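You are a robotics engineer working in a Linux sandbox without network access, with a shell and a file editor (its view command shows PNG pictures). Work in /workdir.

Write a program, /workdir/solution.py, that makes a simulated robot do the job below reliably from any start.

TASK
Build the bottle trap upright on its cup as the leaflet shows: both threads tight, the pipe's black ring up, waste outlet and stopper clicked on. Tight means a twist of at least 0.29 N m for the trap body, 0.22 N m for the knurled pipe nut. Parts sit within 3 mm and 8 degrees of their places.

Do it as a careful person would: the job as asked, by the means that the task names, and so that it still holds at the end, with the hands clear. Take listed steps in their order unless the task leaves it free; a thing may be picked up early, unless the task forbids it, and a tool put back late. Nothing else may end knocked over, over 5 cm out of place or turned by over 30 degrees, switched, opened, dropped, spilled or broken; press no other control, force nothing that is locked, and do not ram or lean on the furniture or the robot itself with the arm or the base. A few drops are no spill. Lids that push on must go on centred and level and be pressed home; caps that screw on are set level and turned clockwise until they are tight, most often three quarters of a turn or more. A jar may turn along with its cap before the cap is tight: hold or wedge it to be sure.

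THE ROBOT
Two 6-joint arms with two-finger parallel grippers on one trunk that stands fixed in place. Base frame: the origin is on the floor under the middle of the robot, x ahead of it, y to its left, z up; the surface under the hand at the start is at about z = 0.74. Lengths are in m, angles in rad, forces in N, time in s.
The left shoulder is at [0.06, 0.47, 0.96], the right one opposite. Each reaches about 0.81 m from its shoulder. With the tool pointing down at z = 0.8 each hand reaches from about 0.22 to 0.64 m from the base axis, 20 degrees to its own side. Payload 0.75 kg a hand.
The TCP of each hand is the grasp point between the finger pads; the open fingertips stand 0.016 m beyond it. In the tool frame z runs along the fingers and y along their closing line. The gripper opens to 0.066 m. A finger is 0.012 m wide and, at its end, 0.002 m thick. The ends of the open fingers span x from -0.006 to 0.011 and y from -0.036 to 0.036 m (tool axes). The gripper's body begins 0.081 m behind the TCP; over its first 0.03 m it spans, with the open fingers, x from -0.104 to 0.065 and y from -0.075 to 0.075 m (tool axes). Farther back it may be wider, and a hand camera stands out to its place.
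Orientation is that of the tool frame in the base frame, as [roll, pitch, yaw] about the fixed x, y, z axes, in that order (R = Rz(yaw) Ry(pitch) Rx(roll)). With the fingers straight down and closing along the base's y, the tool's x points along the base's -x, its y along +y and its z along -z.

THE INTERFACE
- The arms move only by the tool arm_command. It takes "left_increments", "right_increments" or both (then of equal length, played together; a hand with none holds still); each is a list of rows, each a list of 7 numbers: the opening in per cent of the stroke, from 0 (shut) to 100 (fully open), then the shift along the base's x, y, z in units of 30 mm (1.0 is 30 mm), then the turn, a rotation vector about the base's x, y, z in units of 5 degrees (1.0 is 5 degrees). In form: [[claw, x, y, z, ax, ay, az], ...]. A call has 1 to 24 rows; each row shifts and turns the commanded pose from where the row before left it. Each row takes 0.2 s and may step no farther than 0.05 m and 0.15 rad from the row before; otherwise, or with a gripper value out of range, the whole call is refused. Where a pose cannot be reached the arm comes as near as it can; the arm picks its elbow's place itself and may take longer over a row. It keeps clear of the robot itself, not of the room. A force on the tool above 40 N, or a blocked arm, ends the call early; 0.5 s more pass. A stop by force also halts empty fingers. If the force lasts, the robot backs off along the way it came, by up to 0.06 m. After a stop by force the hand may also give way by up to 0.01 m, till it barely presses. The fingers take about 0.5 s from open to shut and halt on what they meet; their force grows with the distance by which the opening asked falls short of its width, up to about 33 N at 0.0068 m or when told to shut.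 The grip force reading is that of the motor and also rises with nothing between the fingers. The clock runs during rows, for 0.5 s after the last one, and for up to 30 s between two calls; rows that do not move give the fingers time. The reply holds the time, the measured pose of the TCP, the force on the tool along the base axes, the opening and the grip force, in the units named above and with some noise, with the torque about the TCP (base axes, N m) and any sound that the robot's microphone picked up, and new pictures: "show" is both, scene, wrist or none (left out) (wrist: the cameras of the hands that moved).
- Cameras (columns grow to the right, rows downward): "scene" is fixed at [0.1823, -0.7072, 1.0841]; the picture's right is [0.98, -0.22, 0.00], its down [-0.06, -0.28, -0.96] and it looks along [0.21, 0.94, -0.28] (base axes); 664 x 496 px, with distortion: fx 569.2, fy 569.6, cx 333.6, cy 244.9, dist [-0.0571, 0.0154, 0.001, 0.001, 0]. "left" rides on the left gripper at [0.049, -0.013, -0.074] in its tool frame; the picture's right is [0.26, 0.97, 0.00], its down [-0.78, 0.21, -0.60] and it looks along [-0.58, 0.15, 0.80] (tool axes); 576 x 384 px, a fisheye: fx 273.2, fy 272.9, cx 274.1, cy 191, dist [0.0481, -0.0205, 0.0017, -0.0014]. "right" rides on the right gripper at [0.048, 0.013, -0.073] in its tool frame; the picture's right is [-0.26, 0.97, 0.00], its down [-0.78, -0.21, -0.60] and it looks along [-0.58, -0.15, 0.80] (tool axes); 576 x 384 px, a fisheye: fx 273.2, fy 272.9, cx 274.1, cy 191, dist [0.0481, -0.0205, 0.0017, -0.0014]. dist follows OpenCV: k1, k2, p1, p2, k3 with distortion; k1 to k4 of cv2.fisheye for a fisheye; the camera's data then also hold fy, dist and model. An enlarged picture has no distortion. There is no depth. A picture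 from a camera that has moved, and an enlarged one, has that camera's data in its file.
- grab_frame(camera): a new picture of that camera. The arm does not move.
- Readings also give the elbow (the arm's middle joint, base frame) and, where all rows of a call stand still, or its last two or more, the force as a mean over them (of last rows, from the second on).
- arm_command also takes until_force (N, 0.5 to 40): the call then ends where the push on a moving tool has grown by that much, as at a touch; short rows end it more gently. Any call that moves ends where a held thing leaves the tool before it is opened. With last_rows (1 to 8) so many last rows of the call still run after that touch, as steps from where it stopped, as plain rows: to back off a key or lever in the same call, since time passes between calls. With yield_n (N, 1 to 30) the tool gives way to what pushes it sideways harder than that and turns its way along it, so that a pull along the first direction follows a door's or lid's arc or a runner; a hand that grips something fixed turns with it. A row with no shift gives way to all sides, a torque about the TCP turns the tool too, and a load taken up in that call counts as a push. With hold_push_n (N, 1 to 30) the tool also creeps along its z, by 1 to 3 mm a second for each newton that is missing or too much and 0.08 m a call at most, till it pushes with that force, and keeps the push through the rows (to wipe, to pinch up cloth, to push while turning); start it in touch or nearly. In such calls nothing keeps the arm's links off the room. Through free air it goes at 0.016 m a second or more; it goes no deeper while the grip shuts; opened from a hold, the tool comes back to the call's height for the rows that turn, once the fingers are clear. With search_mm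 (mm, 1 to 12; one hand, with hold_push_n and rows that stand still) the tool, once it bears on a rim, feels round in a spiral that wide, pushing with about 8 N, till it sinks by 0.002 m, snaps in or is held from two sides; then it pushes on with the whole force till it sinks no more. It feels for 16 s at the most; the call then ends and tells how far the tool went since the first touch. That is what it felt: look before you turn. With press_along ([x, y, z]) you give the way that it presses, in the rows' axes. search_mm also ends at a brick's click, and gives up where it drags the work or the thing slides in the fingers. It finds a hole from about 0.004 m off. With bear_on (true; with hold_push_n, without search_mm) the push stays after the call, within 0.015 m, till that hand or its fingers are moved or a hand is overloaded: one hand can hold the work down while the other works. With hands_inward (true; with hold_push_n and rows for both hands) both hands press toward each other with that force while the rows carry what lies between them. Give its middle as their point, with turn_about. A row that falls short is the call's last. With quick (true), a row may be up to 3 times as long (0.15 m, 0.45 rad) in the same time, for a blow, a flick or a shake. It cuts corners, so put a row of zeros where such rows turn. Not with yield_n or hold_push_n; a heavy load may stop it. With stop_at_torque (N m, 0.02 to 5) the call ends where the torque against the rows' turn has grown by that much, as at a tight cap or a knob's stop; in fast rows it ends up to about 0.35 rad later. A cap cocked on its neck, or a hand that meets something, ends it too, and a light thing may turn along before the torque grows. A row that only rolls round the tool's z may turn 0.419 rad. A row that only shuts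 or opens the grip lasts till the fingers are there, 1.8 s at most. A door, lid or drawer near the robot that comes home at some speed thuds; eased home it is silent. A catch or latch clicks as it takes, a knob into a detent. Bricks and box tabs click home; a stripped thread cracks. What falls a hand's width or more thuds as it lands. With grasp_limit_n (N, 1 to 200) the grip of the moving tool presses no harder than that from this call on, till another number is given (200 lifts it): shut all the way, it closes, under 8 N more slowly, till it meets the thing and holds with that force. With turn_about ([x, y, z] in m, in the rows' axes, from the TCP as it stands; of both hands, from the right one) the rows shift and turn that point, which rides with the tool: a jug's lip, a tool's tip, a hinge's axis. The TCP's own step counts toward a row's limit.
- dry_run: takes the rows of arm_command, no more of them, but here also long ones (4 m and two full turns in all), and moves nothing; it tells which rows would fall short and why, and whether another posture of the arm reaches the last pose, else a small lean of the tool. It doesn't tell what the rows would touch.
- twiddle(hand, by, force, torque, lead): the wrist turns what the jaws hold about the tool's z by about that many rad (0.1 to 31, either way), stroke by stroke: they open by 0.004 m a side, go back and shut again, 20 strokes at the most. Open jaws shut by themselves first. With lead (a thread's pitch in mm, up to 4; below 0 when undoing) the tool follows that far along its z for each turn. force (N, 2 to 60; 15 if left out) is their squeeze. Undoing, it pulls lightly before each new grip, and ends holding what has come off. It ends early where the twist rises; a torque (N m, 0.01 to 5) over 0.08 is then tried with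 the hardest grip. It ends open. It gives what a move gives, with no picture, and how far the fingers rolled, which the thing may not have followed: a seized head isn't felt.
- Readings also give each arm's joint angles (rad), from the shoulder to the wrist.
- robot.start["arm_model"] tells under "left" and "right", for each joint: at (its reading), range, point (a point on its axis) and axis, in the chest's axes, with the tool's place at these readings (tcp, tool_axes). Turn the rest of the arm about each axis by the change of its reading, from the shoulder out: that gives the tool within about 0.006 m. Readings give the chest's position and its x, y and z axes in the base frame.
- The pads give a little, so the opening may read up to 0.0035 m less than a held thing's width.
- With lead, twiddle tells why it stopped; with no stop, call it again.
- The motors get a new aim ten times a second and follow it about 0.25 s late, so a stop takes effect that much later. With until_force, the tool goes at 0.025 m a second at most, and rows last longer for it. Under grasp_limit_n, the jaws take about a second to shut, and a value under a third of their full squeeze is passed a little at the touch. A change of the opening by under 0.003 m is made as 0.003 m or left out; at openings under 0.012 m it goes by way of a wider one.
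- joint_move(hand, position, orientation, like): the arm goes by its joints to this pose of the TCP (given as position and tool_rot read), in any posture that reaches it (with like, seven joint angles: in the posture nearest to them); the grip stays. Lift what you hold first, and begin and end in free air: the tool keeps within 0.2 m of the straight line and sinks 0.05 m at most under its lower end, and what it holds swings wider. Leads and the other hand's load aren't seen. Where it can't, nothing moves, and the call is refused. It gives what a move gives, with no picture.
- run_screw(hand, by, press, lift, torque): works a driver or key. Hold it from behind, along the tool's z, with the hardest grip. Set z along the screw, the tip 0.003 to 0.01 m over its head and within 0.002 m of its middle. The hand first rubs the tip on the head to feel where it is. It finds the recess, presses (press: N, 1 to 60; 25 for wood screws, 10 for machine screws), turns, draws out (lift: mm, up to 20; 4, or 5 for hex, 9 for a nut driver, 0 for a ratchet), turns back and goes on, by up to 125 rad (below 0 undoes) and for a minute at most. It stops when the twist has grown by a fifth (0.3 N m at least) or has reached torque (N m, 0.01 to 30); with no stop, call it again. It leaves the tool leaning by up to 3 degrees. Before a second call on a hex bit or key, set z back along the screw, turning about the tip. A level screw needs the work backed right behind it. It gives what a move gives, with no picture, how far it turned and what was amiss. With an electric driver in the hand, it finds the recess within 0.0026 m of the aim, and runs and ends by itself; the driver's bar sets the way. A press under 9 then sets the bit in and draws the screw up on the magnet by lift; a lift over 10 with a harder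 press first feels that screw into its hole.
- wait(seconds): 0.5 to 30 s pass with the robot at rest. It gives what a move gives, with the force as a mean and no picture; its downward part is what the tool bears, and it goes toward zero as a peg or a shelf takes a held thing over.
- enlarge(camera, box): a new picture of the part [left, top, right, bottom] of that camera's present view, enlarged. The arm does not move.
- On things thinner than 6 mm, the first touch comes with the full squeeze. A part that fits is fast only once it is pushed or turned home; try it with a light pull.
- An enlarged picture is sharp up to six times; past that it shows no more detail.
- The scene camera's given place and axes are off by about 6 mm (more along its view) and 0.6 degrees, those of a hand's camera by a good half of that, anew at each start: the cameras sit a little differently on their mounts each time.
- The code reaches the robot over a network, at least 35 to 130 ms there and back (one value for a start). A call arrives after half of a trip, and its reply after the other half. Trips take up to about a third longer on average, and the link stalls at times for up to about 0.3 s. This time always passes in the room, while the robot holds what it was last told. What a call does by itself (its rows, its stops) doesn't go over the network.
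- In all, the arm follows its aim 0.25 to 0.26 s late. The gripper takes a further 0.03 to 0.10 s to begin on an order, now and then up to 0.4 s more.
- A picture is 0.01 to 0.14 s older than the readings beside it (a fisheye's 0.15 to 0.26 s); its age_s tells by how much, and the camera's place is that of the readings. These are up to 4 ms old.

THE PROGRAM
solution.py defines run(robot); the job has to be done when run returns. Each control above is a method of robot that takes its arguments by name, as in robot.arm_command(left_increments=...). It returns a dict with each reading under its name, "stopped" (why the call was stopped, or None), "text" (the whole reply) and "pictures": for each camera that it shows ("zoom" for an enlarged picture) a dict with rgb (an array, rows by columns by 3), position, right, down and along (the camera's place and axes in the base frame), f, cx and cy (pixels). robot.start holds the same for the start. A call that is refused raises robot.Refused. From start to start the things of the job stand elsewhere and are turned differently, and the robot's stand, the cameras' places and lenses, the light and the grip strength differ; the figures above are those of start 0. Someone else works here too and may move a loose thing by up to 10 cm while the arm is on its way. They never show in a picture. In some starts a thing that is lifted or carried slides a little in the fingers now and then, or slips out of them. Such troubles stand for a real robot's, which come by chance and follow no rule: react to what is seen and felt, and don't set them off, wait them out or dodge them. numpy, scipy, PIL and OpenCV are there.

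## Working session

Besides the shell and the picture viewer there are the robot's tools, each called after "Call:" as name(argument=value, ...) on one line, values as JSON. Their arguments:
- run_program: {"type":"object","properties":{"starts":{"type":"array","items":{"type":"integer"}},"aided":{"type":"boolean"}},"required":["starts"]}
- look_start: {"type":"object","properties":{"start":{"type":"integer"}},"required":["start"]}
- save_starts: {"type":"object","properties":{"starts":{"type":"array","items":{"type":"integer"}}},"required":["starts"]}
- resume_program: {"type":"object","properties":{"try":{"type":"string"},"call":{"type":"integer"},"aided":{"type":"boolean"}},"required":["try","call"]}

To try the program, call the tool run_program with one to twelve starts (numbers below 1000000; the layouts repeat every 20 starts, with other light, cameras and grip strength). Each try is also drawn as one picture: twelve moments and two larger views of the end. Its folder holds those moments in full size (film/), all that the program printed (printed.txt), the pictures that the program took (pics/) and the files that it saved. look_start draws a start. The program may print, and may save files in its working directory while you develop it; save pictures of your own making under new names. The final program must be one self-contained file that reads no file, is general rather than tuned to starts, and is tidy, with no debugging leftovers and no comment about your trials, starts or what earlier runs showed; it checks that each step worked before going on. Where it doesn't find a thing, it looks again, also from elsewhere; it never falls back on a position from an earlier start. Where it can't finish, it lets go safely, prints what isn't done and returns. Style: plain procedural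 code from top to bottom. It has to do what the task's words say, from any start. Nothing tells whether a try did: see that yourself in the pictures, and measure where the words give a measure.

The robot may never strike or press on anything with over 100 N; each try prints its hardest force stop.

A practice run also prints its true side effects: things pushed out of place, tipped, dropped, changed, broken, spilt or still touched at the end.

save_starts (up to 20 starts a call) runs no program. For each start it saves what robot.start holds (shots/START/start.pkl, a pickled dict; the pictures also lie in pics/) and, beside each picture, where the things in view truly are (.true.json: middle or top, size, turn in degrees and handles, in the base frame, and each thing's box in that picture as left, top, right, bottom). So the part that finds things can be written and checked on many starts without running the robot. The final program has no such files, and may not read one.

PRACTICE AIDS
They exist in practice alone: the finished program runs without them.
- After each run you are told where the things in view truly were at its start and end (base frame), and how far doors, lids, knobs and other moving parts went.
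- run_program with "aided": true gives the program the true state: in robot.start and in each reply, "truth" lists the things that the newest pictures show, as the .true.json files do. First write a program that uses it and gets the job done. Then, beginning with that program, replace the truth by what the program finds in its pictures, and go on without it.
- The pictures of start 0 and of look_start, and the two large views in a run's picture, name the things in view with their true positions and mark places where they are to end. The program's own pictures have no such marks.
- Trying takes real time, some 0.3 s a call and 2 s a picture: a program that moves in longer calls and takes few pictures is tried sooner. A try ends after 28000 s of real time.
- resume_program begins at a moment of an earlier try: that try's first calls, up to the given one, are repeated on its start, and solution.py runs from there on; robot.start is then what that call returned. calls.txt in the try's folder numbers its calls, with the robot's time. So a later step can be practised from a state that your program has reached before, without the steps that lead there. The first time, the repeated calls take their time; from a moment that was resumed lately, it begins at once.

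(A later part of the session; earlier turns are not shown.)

View /workdir/view/a.png

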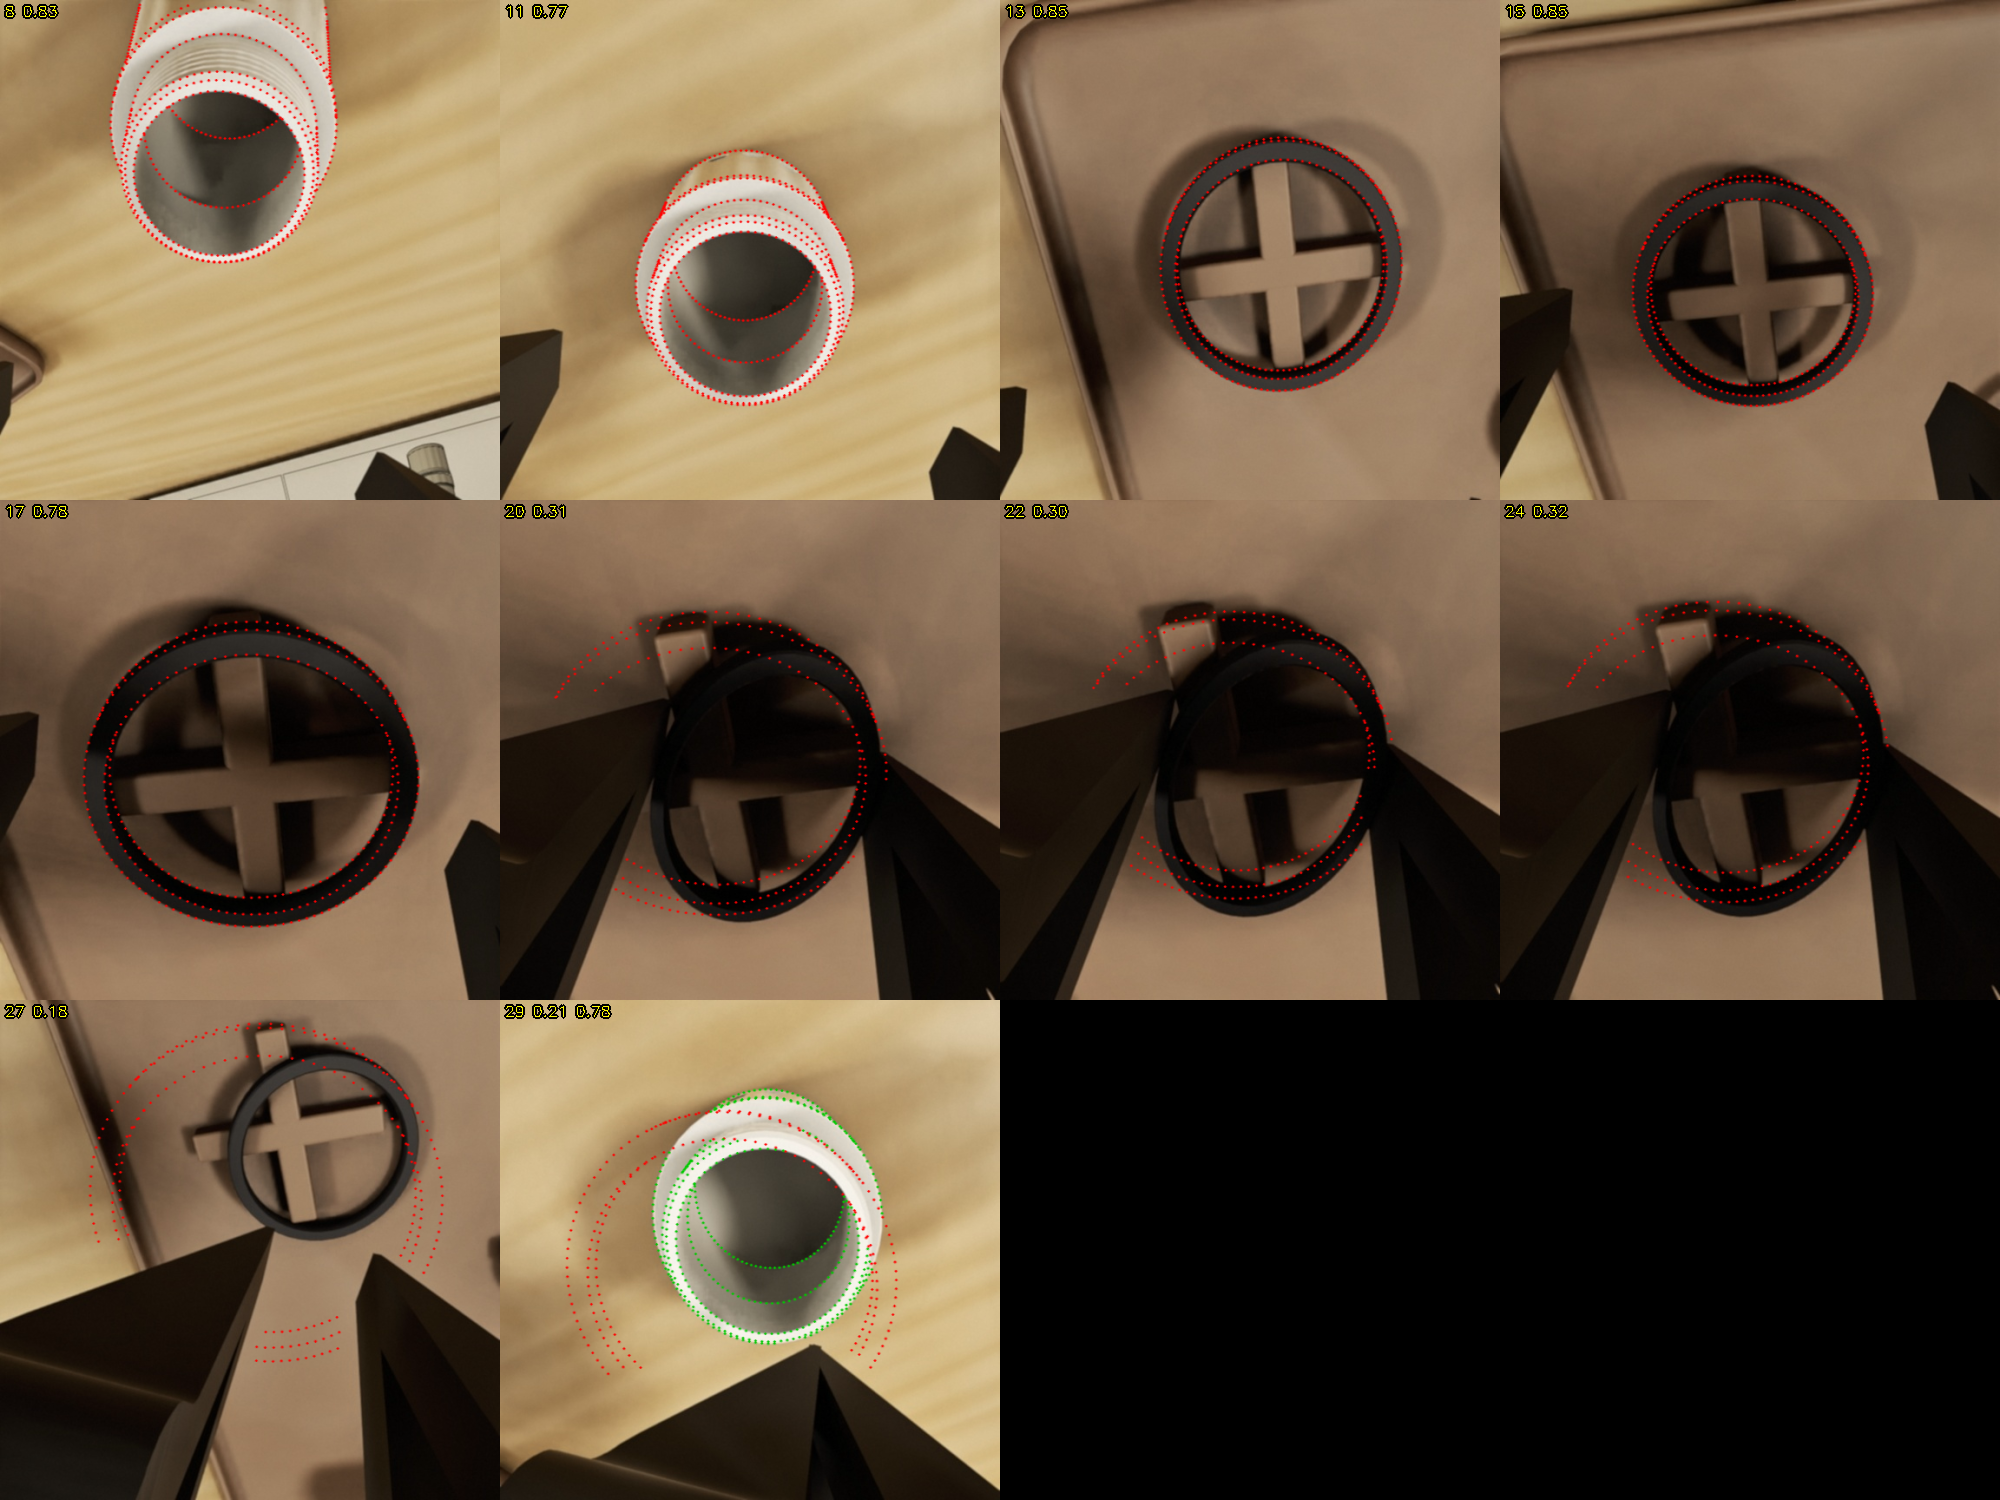

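```bash
cd /workdir; ls; ls dev; wc -l dev/p*.py dev/dbg.py dev/e6.py
```

```text
__pycache__
dev
pics
runs
shots
solution.py
start0
view
a1.py
a10.py
a11.py
a2.py
a3.py
a4.py
a5.py
a6.py
a7.py
a8.py
a9.py
b1.py
b2.py
b3.py
b4.py
dbg.py
e1.py
e2.py
e3.py
e4.py
e5.py
e6.py
explib.py
fingers.pkl
fit0.py
fits004.pkl
fits005.pkl
kin.py
lib.py
mk.sh
mot.py
p1_geo.py
p2_shapes.py
p3_vis.py
p4_mot.py
p5_see.py
param_shapes.py
shapes.py
sheet.py
showfits.py
sym.pkl
vis.py
vis_old.py
   16 dev/p1_geo.py
   17 dev/p2_shapes.py
  239 dev/p3_vis.py
  163 dev/p4_mot.py
   83 dev/p5_see.py
   15 dev/param_shapes.py
   41 dev/dbg.py
   36 dev/e6.py
  610 total
```

```bash
cd /workdir; cat dev/p1_geo.py dev/p2_shapes.py dev/p3_vis.py
```

```text
import math

import cv2
import numpy as np
from scipy.spatial import ConvexHull
from scipy.spatial.transform import Rotation

UP = np.array([0.0, 0.0, 1.0])
HANDS = ("left", "right")
TABLE = 0.74
WIDE = 0.066
STIFFNESS = np.array([43.0, 265.0, 227.0, 10.4, 37.0, 10.4])

state = {}
arms = {}
sightings = []

# Half cross-sections of the parts as (radius, height, marks) in mm. R marks a rim that shows as an edge,
# S a face that gives a silhouette.
SECTIONS = {
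    "cup": [(0, 0, ""), (25.3, 0, ""), (26.2, 0.8, "RS"), (26.2, 41.4, ""), (27, 41.4, "RS"), (27, 44.6, "R"), (22.5, 44.6, "RS"), (22.5, 59, "R"), (21.5, 60, "R"), (19.5, 60, "R"), (19.5, 40.9, "R"), (22, 40.9, ""), (22, 4.7, "R"), (0, 4.7, "")],
    "seal": [(23.7, 0, "R"), (26.5, 0, ""), (27, 0.5, "RS"), (27, 4.6, "R"), (26.6, 5, ""), (23.7, 5, "R")],
    "washer": [(17.1, 0, "R"), (19.6, 0, ""), (20, 0.4, "RS"), (20, 5.5, "R"), (19.5, 6, ""), (17.1, 6, "R")],
    "body": [(23.5, 0, ""), (25.3, 0, ""), (26.8, 1.5, "RS"), (26.8, 17.1, "R"), (25, 17.1, "S"), (25, 60.3, "R"), (23, 62.9, ""), (20, 62.9, "RS"), (20, 75.2, "R"), (19.2, 76, "R"), (17.2, 76, "R"), (17.2, 61.9, "R"), (21, 61.9, ""), (21, 17, ""), (23.5, 17, "")],
    "spout": [(12.3, 20, ""), (15.9, 20, "S"), (15.9, 44, ""), (15.8, 44, "S"), (15.8, 55, "R"), (12.3, 55, "R")],
    "pipe": [(12.8, 0, ""), (14.8, 0, ""), (16, 1.2, "RS"), (16, 89, "RS"), (16, 94.6, "RS"), (16, 98.6, "R"), (14.8, 100, "R"), (12.8, 100, "R")],
    "nut": [(21.4, 0, "R"), (25, 0, "RS"), (25, 16, ""), (25, 16, "S"), (25, 18.6, "R"), (23.5, 20.2, "R"), (16.6, 20.2, "R"), (16.6, 16.9, "R"), (21.4, 16.9, "")],
    "outlet": [(16.5, 0, ""), (20.2, 0, ""), (20.5, 0.4, "RS"), (20.5, 37.3, ""), (29, 37.3, "RS"), (29, 38.7, "R"), (27.8, 40, "R"), (18.4, 40, "R"), (16.9, 37.1, "R"), (16.9, 17.2, ""), (11.8, 17.2, "R"), (11.8, 14.4, "R"), (16.5, 14.4, "")],
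    "sieve": [(0, 0, ""), (15.3, 0, ""), (16.2, 0.9, "RS"), (16.2, 10.8, "R"), (16.2, 10.9, "R"), (12.4, 10.9, "R"), (12.4, 2, ""), (4.5, 2, "S"), (4.5, 32.9, "R"), (3.5, 34, "R"), (0, 34, "")],
    "stopper": [(0, 0, ""), (24, 0, "RS"), (24, 5, ""), (27, 5, "RS"), (27, 11, "RS"), (22, 13.8, "S"), (16, 16.3, "S"), (9, 18.1, ""), (0, 19, "")],
}
PROFILES = {name: np.array([corner[:2] for corner in section]) / 1000 for name, section in SECTIONS.items()}
SPOUT_HEIGHT = 0.0408

# Corners of a finger in tool axes, y counted from its side of the gap.
FINGER = np.array([[x, y, z] for z, xs, ys in ((16, (-1.5, 8.3), (0, 1.9)), (-14, (-12, 14.4), (2.9, 15)), (-45, (-23, 28), (5.9, 29)), (-85, (-25, 25), (9, 30))) for x in xs for y in ys]) / 1000
FINGER_FACES = np.unique(ConvexHull(FINGER).equations.round(6), axis=0)
FINGER_EDGES = ((3, 7), (2, 0), (0, 4))


def unit(vector):
    return np.asarray(vector, float) / np.linalg.norm(vector)


def turn(vector):
    return Rotation.from_rotvec(vector).as_matrix()


def turn_between(a, b):
    return Rotation.from_matrix(b @ a.T).as_rotvec()


def nearest_rotation(matrix):
    u, _, vt = np.linalg.svd(matrix)
    return u @ vt


def across(axis, hint):
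    first = hint - axis * (hint @ axis)
    first = unit(first if np.linalg.norm(first) > 1e-9 else np.cross(axis, [0.6, 0.8, 0.0]))
    return first, np.cross(axis, first)


def project(view, points):
    local = (np.asarray(points) - view["at"]) @ view["axes"]
    x, y, z = local[..., 0], local[..., 1], local[..., 2]
    if view.get("model") == "fisheye":
        radius = np.hypot(x, y) + 1e-12
        angle = np.arctan2(radius, z)
        k, a2 = view["dist"], angle * angle
        scale = angle * (1 + a2 * (k[0] + a2 * (k[1] + a2 * (k[2] + a2 * k[3])))) / radius
    else:
        scale = 1 / np.maximum(z, 1e-4)
    return np.stack([view["cx"] + view["f"] * scale * x, view["cy"] + view.get("fy", view["f"]) * scale * y], -1)


def make_view(picture, at, axes, fingers=()):
    smooth = cv2.GaussianBlur(np.sqrt(picture["rgb"].astype(np.float32) + 8) * 16, (0, 0), 0.9)
    return {**picture, "at": at, "axes": axes, "fingers": fingers, "smooth": smooth}


def inside(view, pixels, margin=4):
    height, width = view["rgb"].shape[:2]
    return (pixels[..., 0] > margin) & (pixels[..., 0] < width - margin) & (pixels[..., 1] > margin) & (pixels[..., 1] < height - margin)


def behind_fingers(view, points):
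    hit = np.zeros(len(points), bool)
    for origin, axes in view["fingers"]:
        normals = FINGER_FACES[:, :3] @ axes.T
        start = normals @ (view["at"] - origin) + FINGER_FACES[:, 3] - 0.0007
        rate = (points - view["at"]) @ normals.T
        crossing = -start / np.where(np.abs(rate) < 1e-12, 1e-12, rate)
        enter, leave = np.where(rate < 0, crossing, 0).max(1), np.where(rate >= 0, crossing, 1).min(1)
        hit |= enter < np.minimum(leave, 1)
    return hit


def behind_part(name, base, axis, eye, points):
    """Which points a turned part hides from the eye."""
    profile = PROFILES[name]
    start, ray = points - base, eye - points
    z0, dz = start @ axis, ray @ axis
    a = (ray * ray).sum(1) - dz * dz
    b = (start * ray).sum(1) - z0 * dz
    c = (start * start).sum(1) - z0 * z0
    r1, z1 = profile[:, :1], profile[:, 1:]
    r2, z2 = np.roll(r1, -1, 0), np.roll(z1, -1, 0)
    rise = np.where(np.abs(z2 - z1) < 2e-6, 2e-6, z2 - z1)
    slope = (r2 - r1) / rise
    r0, dr = r1 + slope * (z0 - z1), slope * dz
    qa, qb, qc = a - dr * dr, b - r0 * dr, c - r0 * r0
    disc = qb * qb - qa * qc
    root = np.sqrt(np.maximum(disc, 0))
    hit = np.zeros(len(points), bool)
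    for sign in (-1, 1):
        t = (-qb + sign * root) / np.where(np.abs(qa) < 1e-14, 1e-14, qa)
        share = (z0 + t * dz - z1) / rise
        hit |= ((disc > 0) & (t > 0) & (t < 1) & (share >= 0) & (share <= 1)).any(0)
    return hit


def part_edges(name, base, axis, eye, spacing):
    """Points and tangents on the rims and the silhouette of a turned part."""
    profile = PROFILES[name]
    e1, e2 = across(axis, eye - base)
    far, high = (eye - base) @ e1, (eye - base) @ axis
    step = np.roll(profile, -1, 0) - profile
    normal = np.stack([step[:, 1], -step[:, 0]], 1) / np.linalg.norm(step, axis=1)[:, None]
    rows = [np.zeros((0, 10))]
    for i, (_, _, marks) in enumerate(SECTIONS[name]):
        (r, z), (nr, nz) = profile[i], normal[i]
        if "R" in marks:
            count = max(16, int(2 * math.pi * r / spacing))
            phi = (np.arange(count) + 0.5) * 2 * math.pi / count
            rows.append(np.stack(np.broadcast_arrays(phi, r, z, *unit(normal[i] + normal[i - 1]), 1.0, 0.0, 0.0, i, 0.0), 1))
        if "S" in marks and abs(cosine := (r - nz * (high - z) / nr) / max(far, 1e-6)) < 0.97:
            length = np.linalg.norm(step[i])
            count = max(1, int(length / spacing))
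            share = np.tile((np.arange(count) + 0.5) / count, 2)
            phi = np.repeat([1, -1], count) * math.acos(cosine)
            rows.append(np.stack(np.broadcast_arrays(phi, r + share * step[i, 0], z + share * step[i, 1], nr, nz, 0.0, *step[i] / length, i, share), 1))
    phi, r, z, nr, nz, tphi, tr, tz, corner, share = np.vstack(rows).T[:, :, None]
    radial = np.cos(phi) * e1 + np.sin(phi) * e2
    return base + r * radial + z * axis, tphi * np.cross(axis, radial) + tr * radial + tz * axis, nr * radial + nz * axis, np.hstack([corner, share, radial])


def solids(thing):
    """The turned solids of a thing: name, foot and axis of each."""
    found = [(name, thing["base"] + height * thing["axis"], thing["axis"]) for name, height in thing["parts"].items()]
    if "body" in thing["parts"] and thing.get("spout") is not None:
        found.append(("spout", thing["base"] + (thing["parts"]["body"] + SPOUT_HEIGHT) * thing["axis"], across(thing["axis"], thing["spout"])[0]))
    return found


def in_sight(view, points, things):
    seen = inside(view, project(view, points)) & ~behind_fingers(view, points)
    for thing in things:
        for solid in solids(thing):
            seen[seen] = ~behind_part(*solid, view["at"], points[seen])
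    return seen


def outline(view, thing, spacing, others=()):
    """The edge points of a thing that the camera sees, with their tangents."""
    points, tangents, outward, _ = map(np.vstack, zip(*(part_edges(*solid, view["at"], spacing) for solid in solids(thing))))
    seen = in_sight(view, points + 1e-4 * outward, [thing, *others])
    return points[seen], tangents[seen]


def edge_normals(view, points, tangents):
    pixels = project(view, points)
    along = project(view, points + 1e-4 * tangents) - pixels
    along /= np.linalg.norm(along, axis=-1)[..., None] + 1e-12
    return pixels, np.stack([-along[..., 1], along[..., 0]], -1)


def find_edges(view, pixels, normals, reach):
    """Offsets and strengths of the strongest edges on the normal through each pixel."""
    offsets = np.arange(-reach - 2, reach + 3, dtype=float)
    line = 0
    for side in (-2, 0, 2):
        at = (pixels + side * normals[:, ::-1] * [1, -1])[:, None] + offsets[:, None] * normals[:, None]
        line = line + cv2.remap(view["smooth"], at.astype(np.float32), None, cv2.INTER_LINEAR, borderMode=cv2.BORDER_REPLICATE) / 3
    slope = np.linalg.norm(line[:, 2:] - line[:, :-2], axis=2) / 2
    before, here, after = slope[:, :-2], slope[:, 1:-1], slope[:, 2:]
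    peak = np.where((here > before) & (here >= after), here, 0)
    shift = offsets[2:-2] + np.clip(0.5 * (before - after) / np.minimum(before - 2 * here + after, -1e-9), -0.5, 0.5)
    best = np.argsort(-peak, 1)[:, :5]
    peak = np.take_along_axis(peak, best, 1)
    return np.take_along_axis(shift, best, 1), peak ** 2 / (peak ** 2 + 1.5 ** 2)


def edge_field(view, blur):
    """Smoothed edge direction of each pixel as a double-angle vector."""
    gx = cv2.Sobel(view["smooth"], cv2.CV_32F, 1, 0) / 8
    gy = cv2.Sobel(view["smooth"], cv2.CV_32F, 0, 1) / 8
    xx, yy, xy = (gx * gx).sum(2), (gy * gy).sum(2), (gx * gy).sum(2)
    return cv2.GaussianBlur(np.dstack([xx - yy, 2 * xy]) / (xx + yy + 14)[..., None], (0, 0), blur)


def edge_score(field, pixels, normals):
    value = cv2.remap(field, pixels.astype(np.float32), None, cv2.INTER_LINEAR)
    nx, ny = normals[..., 0], normals[..., 1]
    return (value[..., 0] * (nx * nx - ny * ny) + value[..., 1] * 2 * nx * ny).mean(-1)


def snap(view, points, tangents, centre, blur, stiffness, pull):
    """The shift and turn about centre that lay model edges on the picture's edges, and the share that match."""
    pixels, normals = edge_normals(view, points, tangents)
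    offsets, strengths = find_edges(view, pixels, normals, int(3 * blur + 2))
    slope = np.stack([((project(view, points + 1e-5 * e) - pixels) * normals).sum(1) / 1e-5 for e in np.eye(3)], 1)
    jacobian = np.hstack([slope, np.cross(points - centre, slope)])
    move = np.zeros(6)
    for _ in range(6):
        belief = strengths * np.exp(-0.5 * ((offsets - (jacobian @ move)[:, None]) / blur) ** 2)
        belief /= (belief.sum(1)[:, None] + 0.15) * blur ** 2
        move = np.linalg.solve(jacobian.T @ (belief.sum(1)[:, None] * jacobian) + np.diag(stiffness), jacobian.T @ (belief * offsets).sum(1) + stiffness * pull)
    return move, (strengths * np.exp(-0.5 * ((offsets - (jacobian @ move)[:, None]) / 1.2) ** 2)).max(1).mean()


def height_of(thing):
    return max(height + PROFILES[name][:, 1].max() for name, height in thing["parts"].items())


def refine(view, thing, others=(), blurs=(5, 3, 2, 1.3, 1, 1), lean=0.05):
    thing, upright = {**thing, "match": 0.0}, thing["axis"]
    stiffness = np.array([1e4, 1e4, 1e4, *[10 / lean ** 2] * 3])
    for blur in blurs:
        points, tangents = outline(view, thing, 0.001, others)
        if len(points) < 30:
            return {**thing, "match": 0.0}
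        centre = points.mean(0)
        move, thing["match"] = snap(view, points, tangents, centre, blur, stiffness, np.r_[0, 0, 0, np.cross(thing["axis"], upright)])
        thing["base"], thing["axis"] = centre + move[:3] + turn(move[3:]) @ (thing["base"] - centre), turn(move[3:]) @ thing["axis"]
    return thing


def fit(view, thing, others=(), span=0.012, depth=0.012, lean=0.05):
    """The place and axis near the given ones at which a thing best matches the picture."""
    points, tangents = outline(view, thing, 0.003, others)
    if len(points) < 10:
        return {**thing, "match": 0.0}
    ray = points.mean(0) - view["at"]
    e1, e2 = across(unit(ray), view["axes"][:, 0])
    field = edge_field(view, max(1, 0.0006 * view["f"] / np.linalg.norm(ray)))
    grid = np.arange(-span, span + 1e-9, 0.001)
    plane = (grid[:, None, None] * e1 + grid[:, None] * e2).reshape(-1, 3)
    starts = []
    for deep in np.linspace(-depth, depth, 2 * math.ceil(depth / 0.004) + 1):
        shifts = plane + deep * unit(ray)
        scores = edge_score(field, *edge_normals(view, points + shifts[:, None], tangents))
        starts.append((scores.max(), shifts[scores.argmax()]))
    starts.sort(key=lambda start: -start[0])
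    return max((refine(view, {**thing, "base": thing["base"] + shift}, others, lean=lean) for _, shift in starts[:4]), key=lambda found: found["match"])


def find_mount(picture, at, axes, gap):
    """Where a hand's camera sits in tool axes, from the edges of the fingers in its picture."""
    view = make_view(picture, at, axes)
    share = np.linspace(0.08, 0.92, 16)[:, None]
    edges = [((FINGER[a] + [0, gap / 2, 0]) * [1, side, 1], (FINGER[b] - FINGER[a]) * [1, side, 1]) for side in (-1, 1) for a, b in FINGER_EDGES]
    points = np.vstack([start + share * way for start, way in edges])
    tangents = np.repeat([unit(way) for _, way in edges], len(share), 0)
    grid = np.arange(-0.0105, 0.011, 0.00075)
    shifts = np.stack(np.meshgrid(grid, grid, grid), -1).reshape(-1, 3)
    view["at"] = at - shifts[edge_score(edge_field(view, 2.0), *edge_normals(view, points + shifts[:, None], tangents)).argmax()]
    for blur in (3, 2, 1, 1):
        seen = inside(view, project(view, points))
        move, match = snap(view, points[seen], tangents[seen], view["at"], blur, np.array([1e4] * 3 + [1e9] * 3), np.zeros(6))
        view["at"] = view["at"] - move[:3]
    return view["at"], match
```

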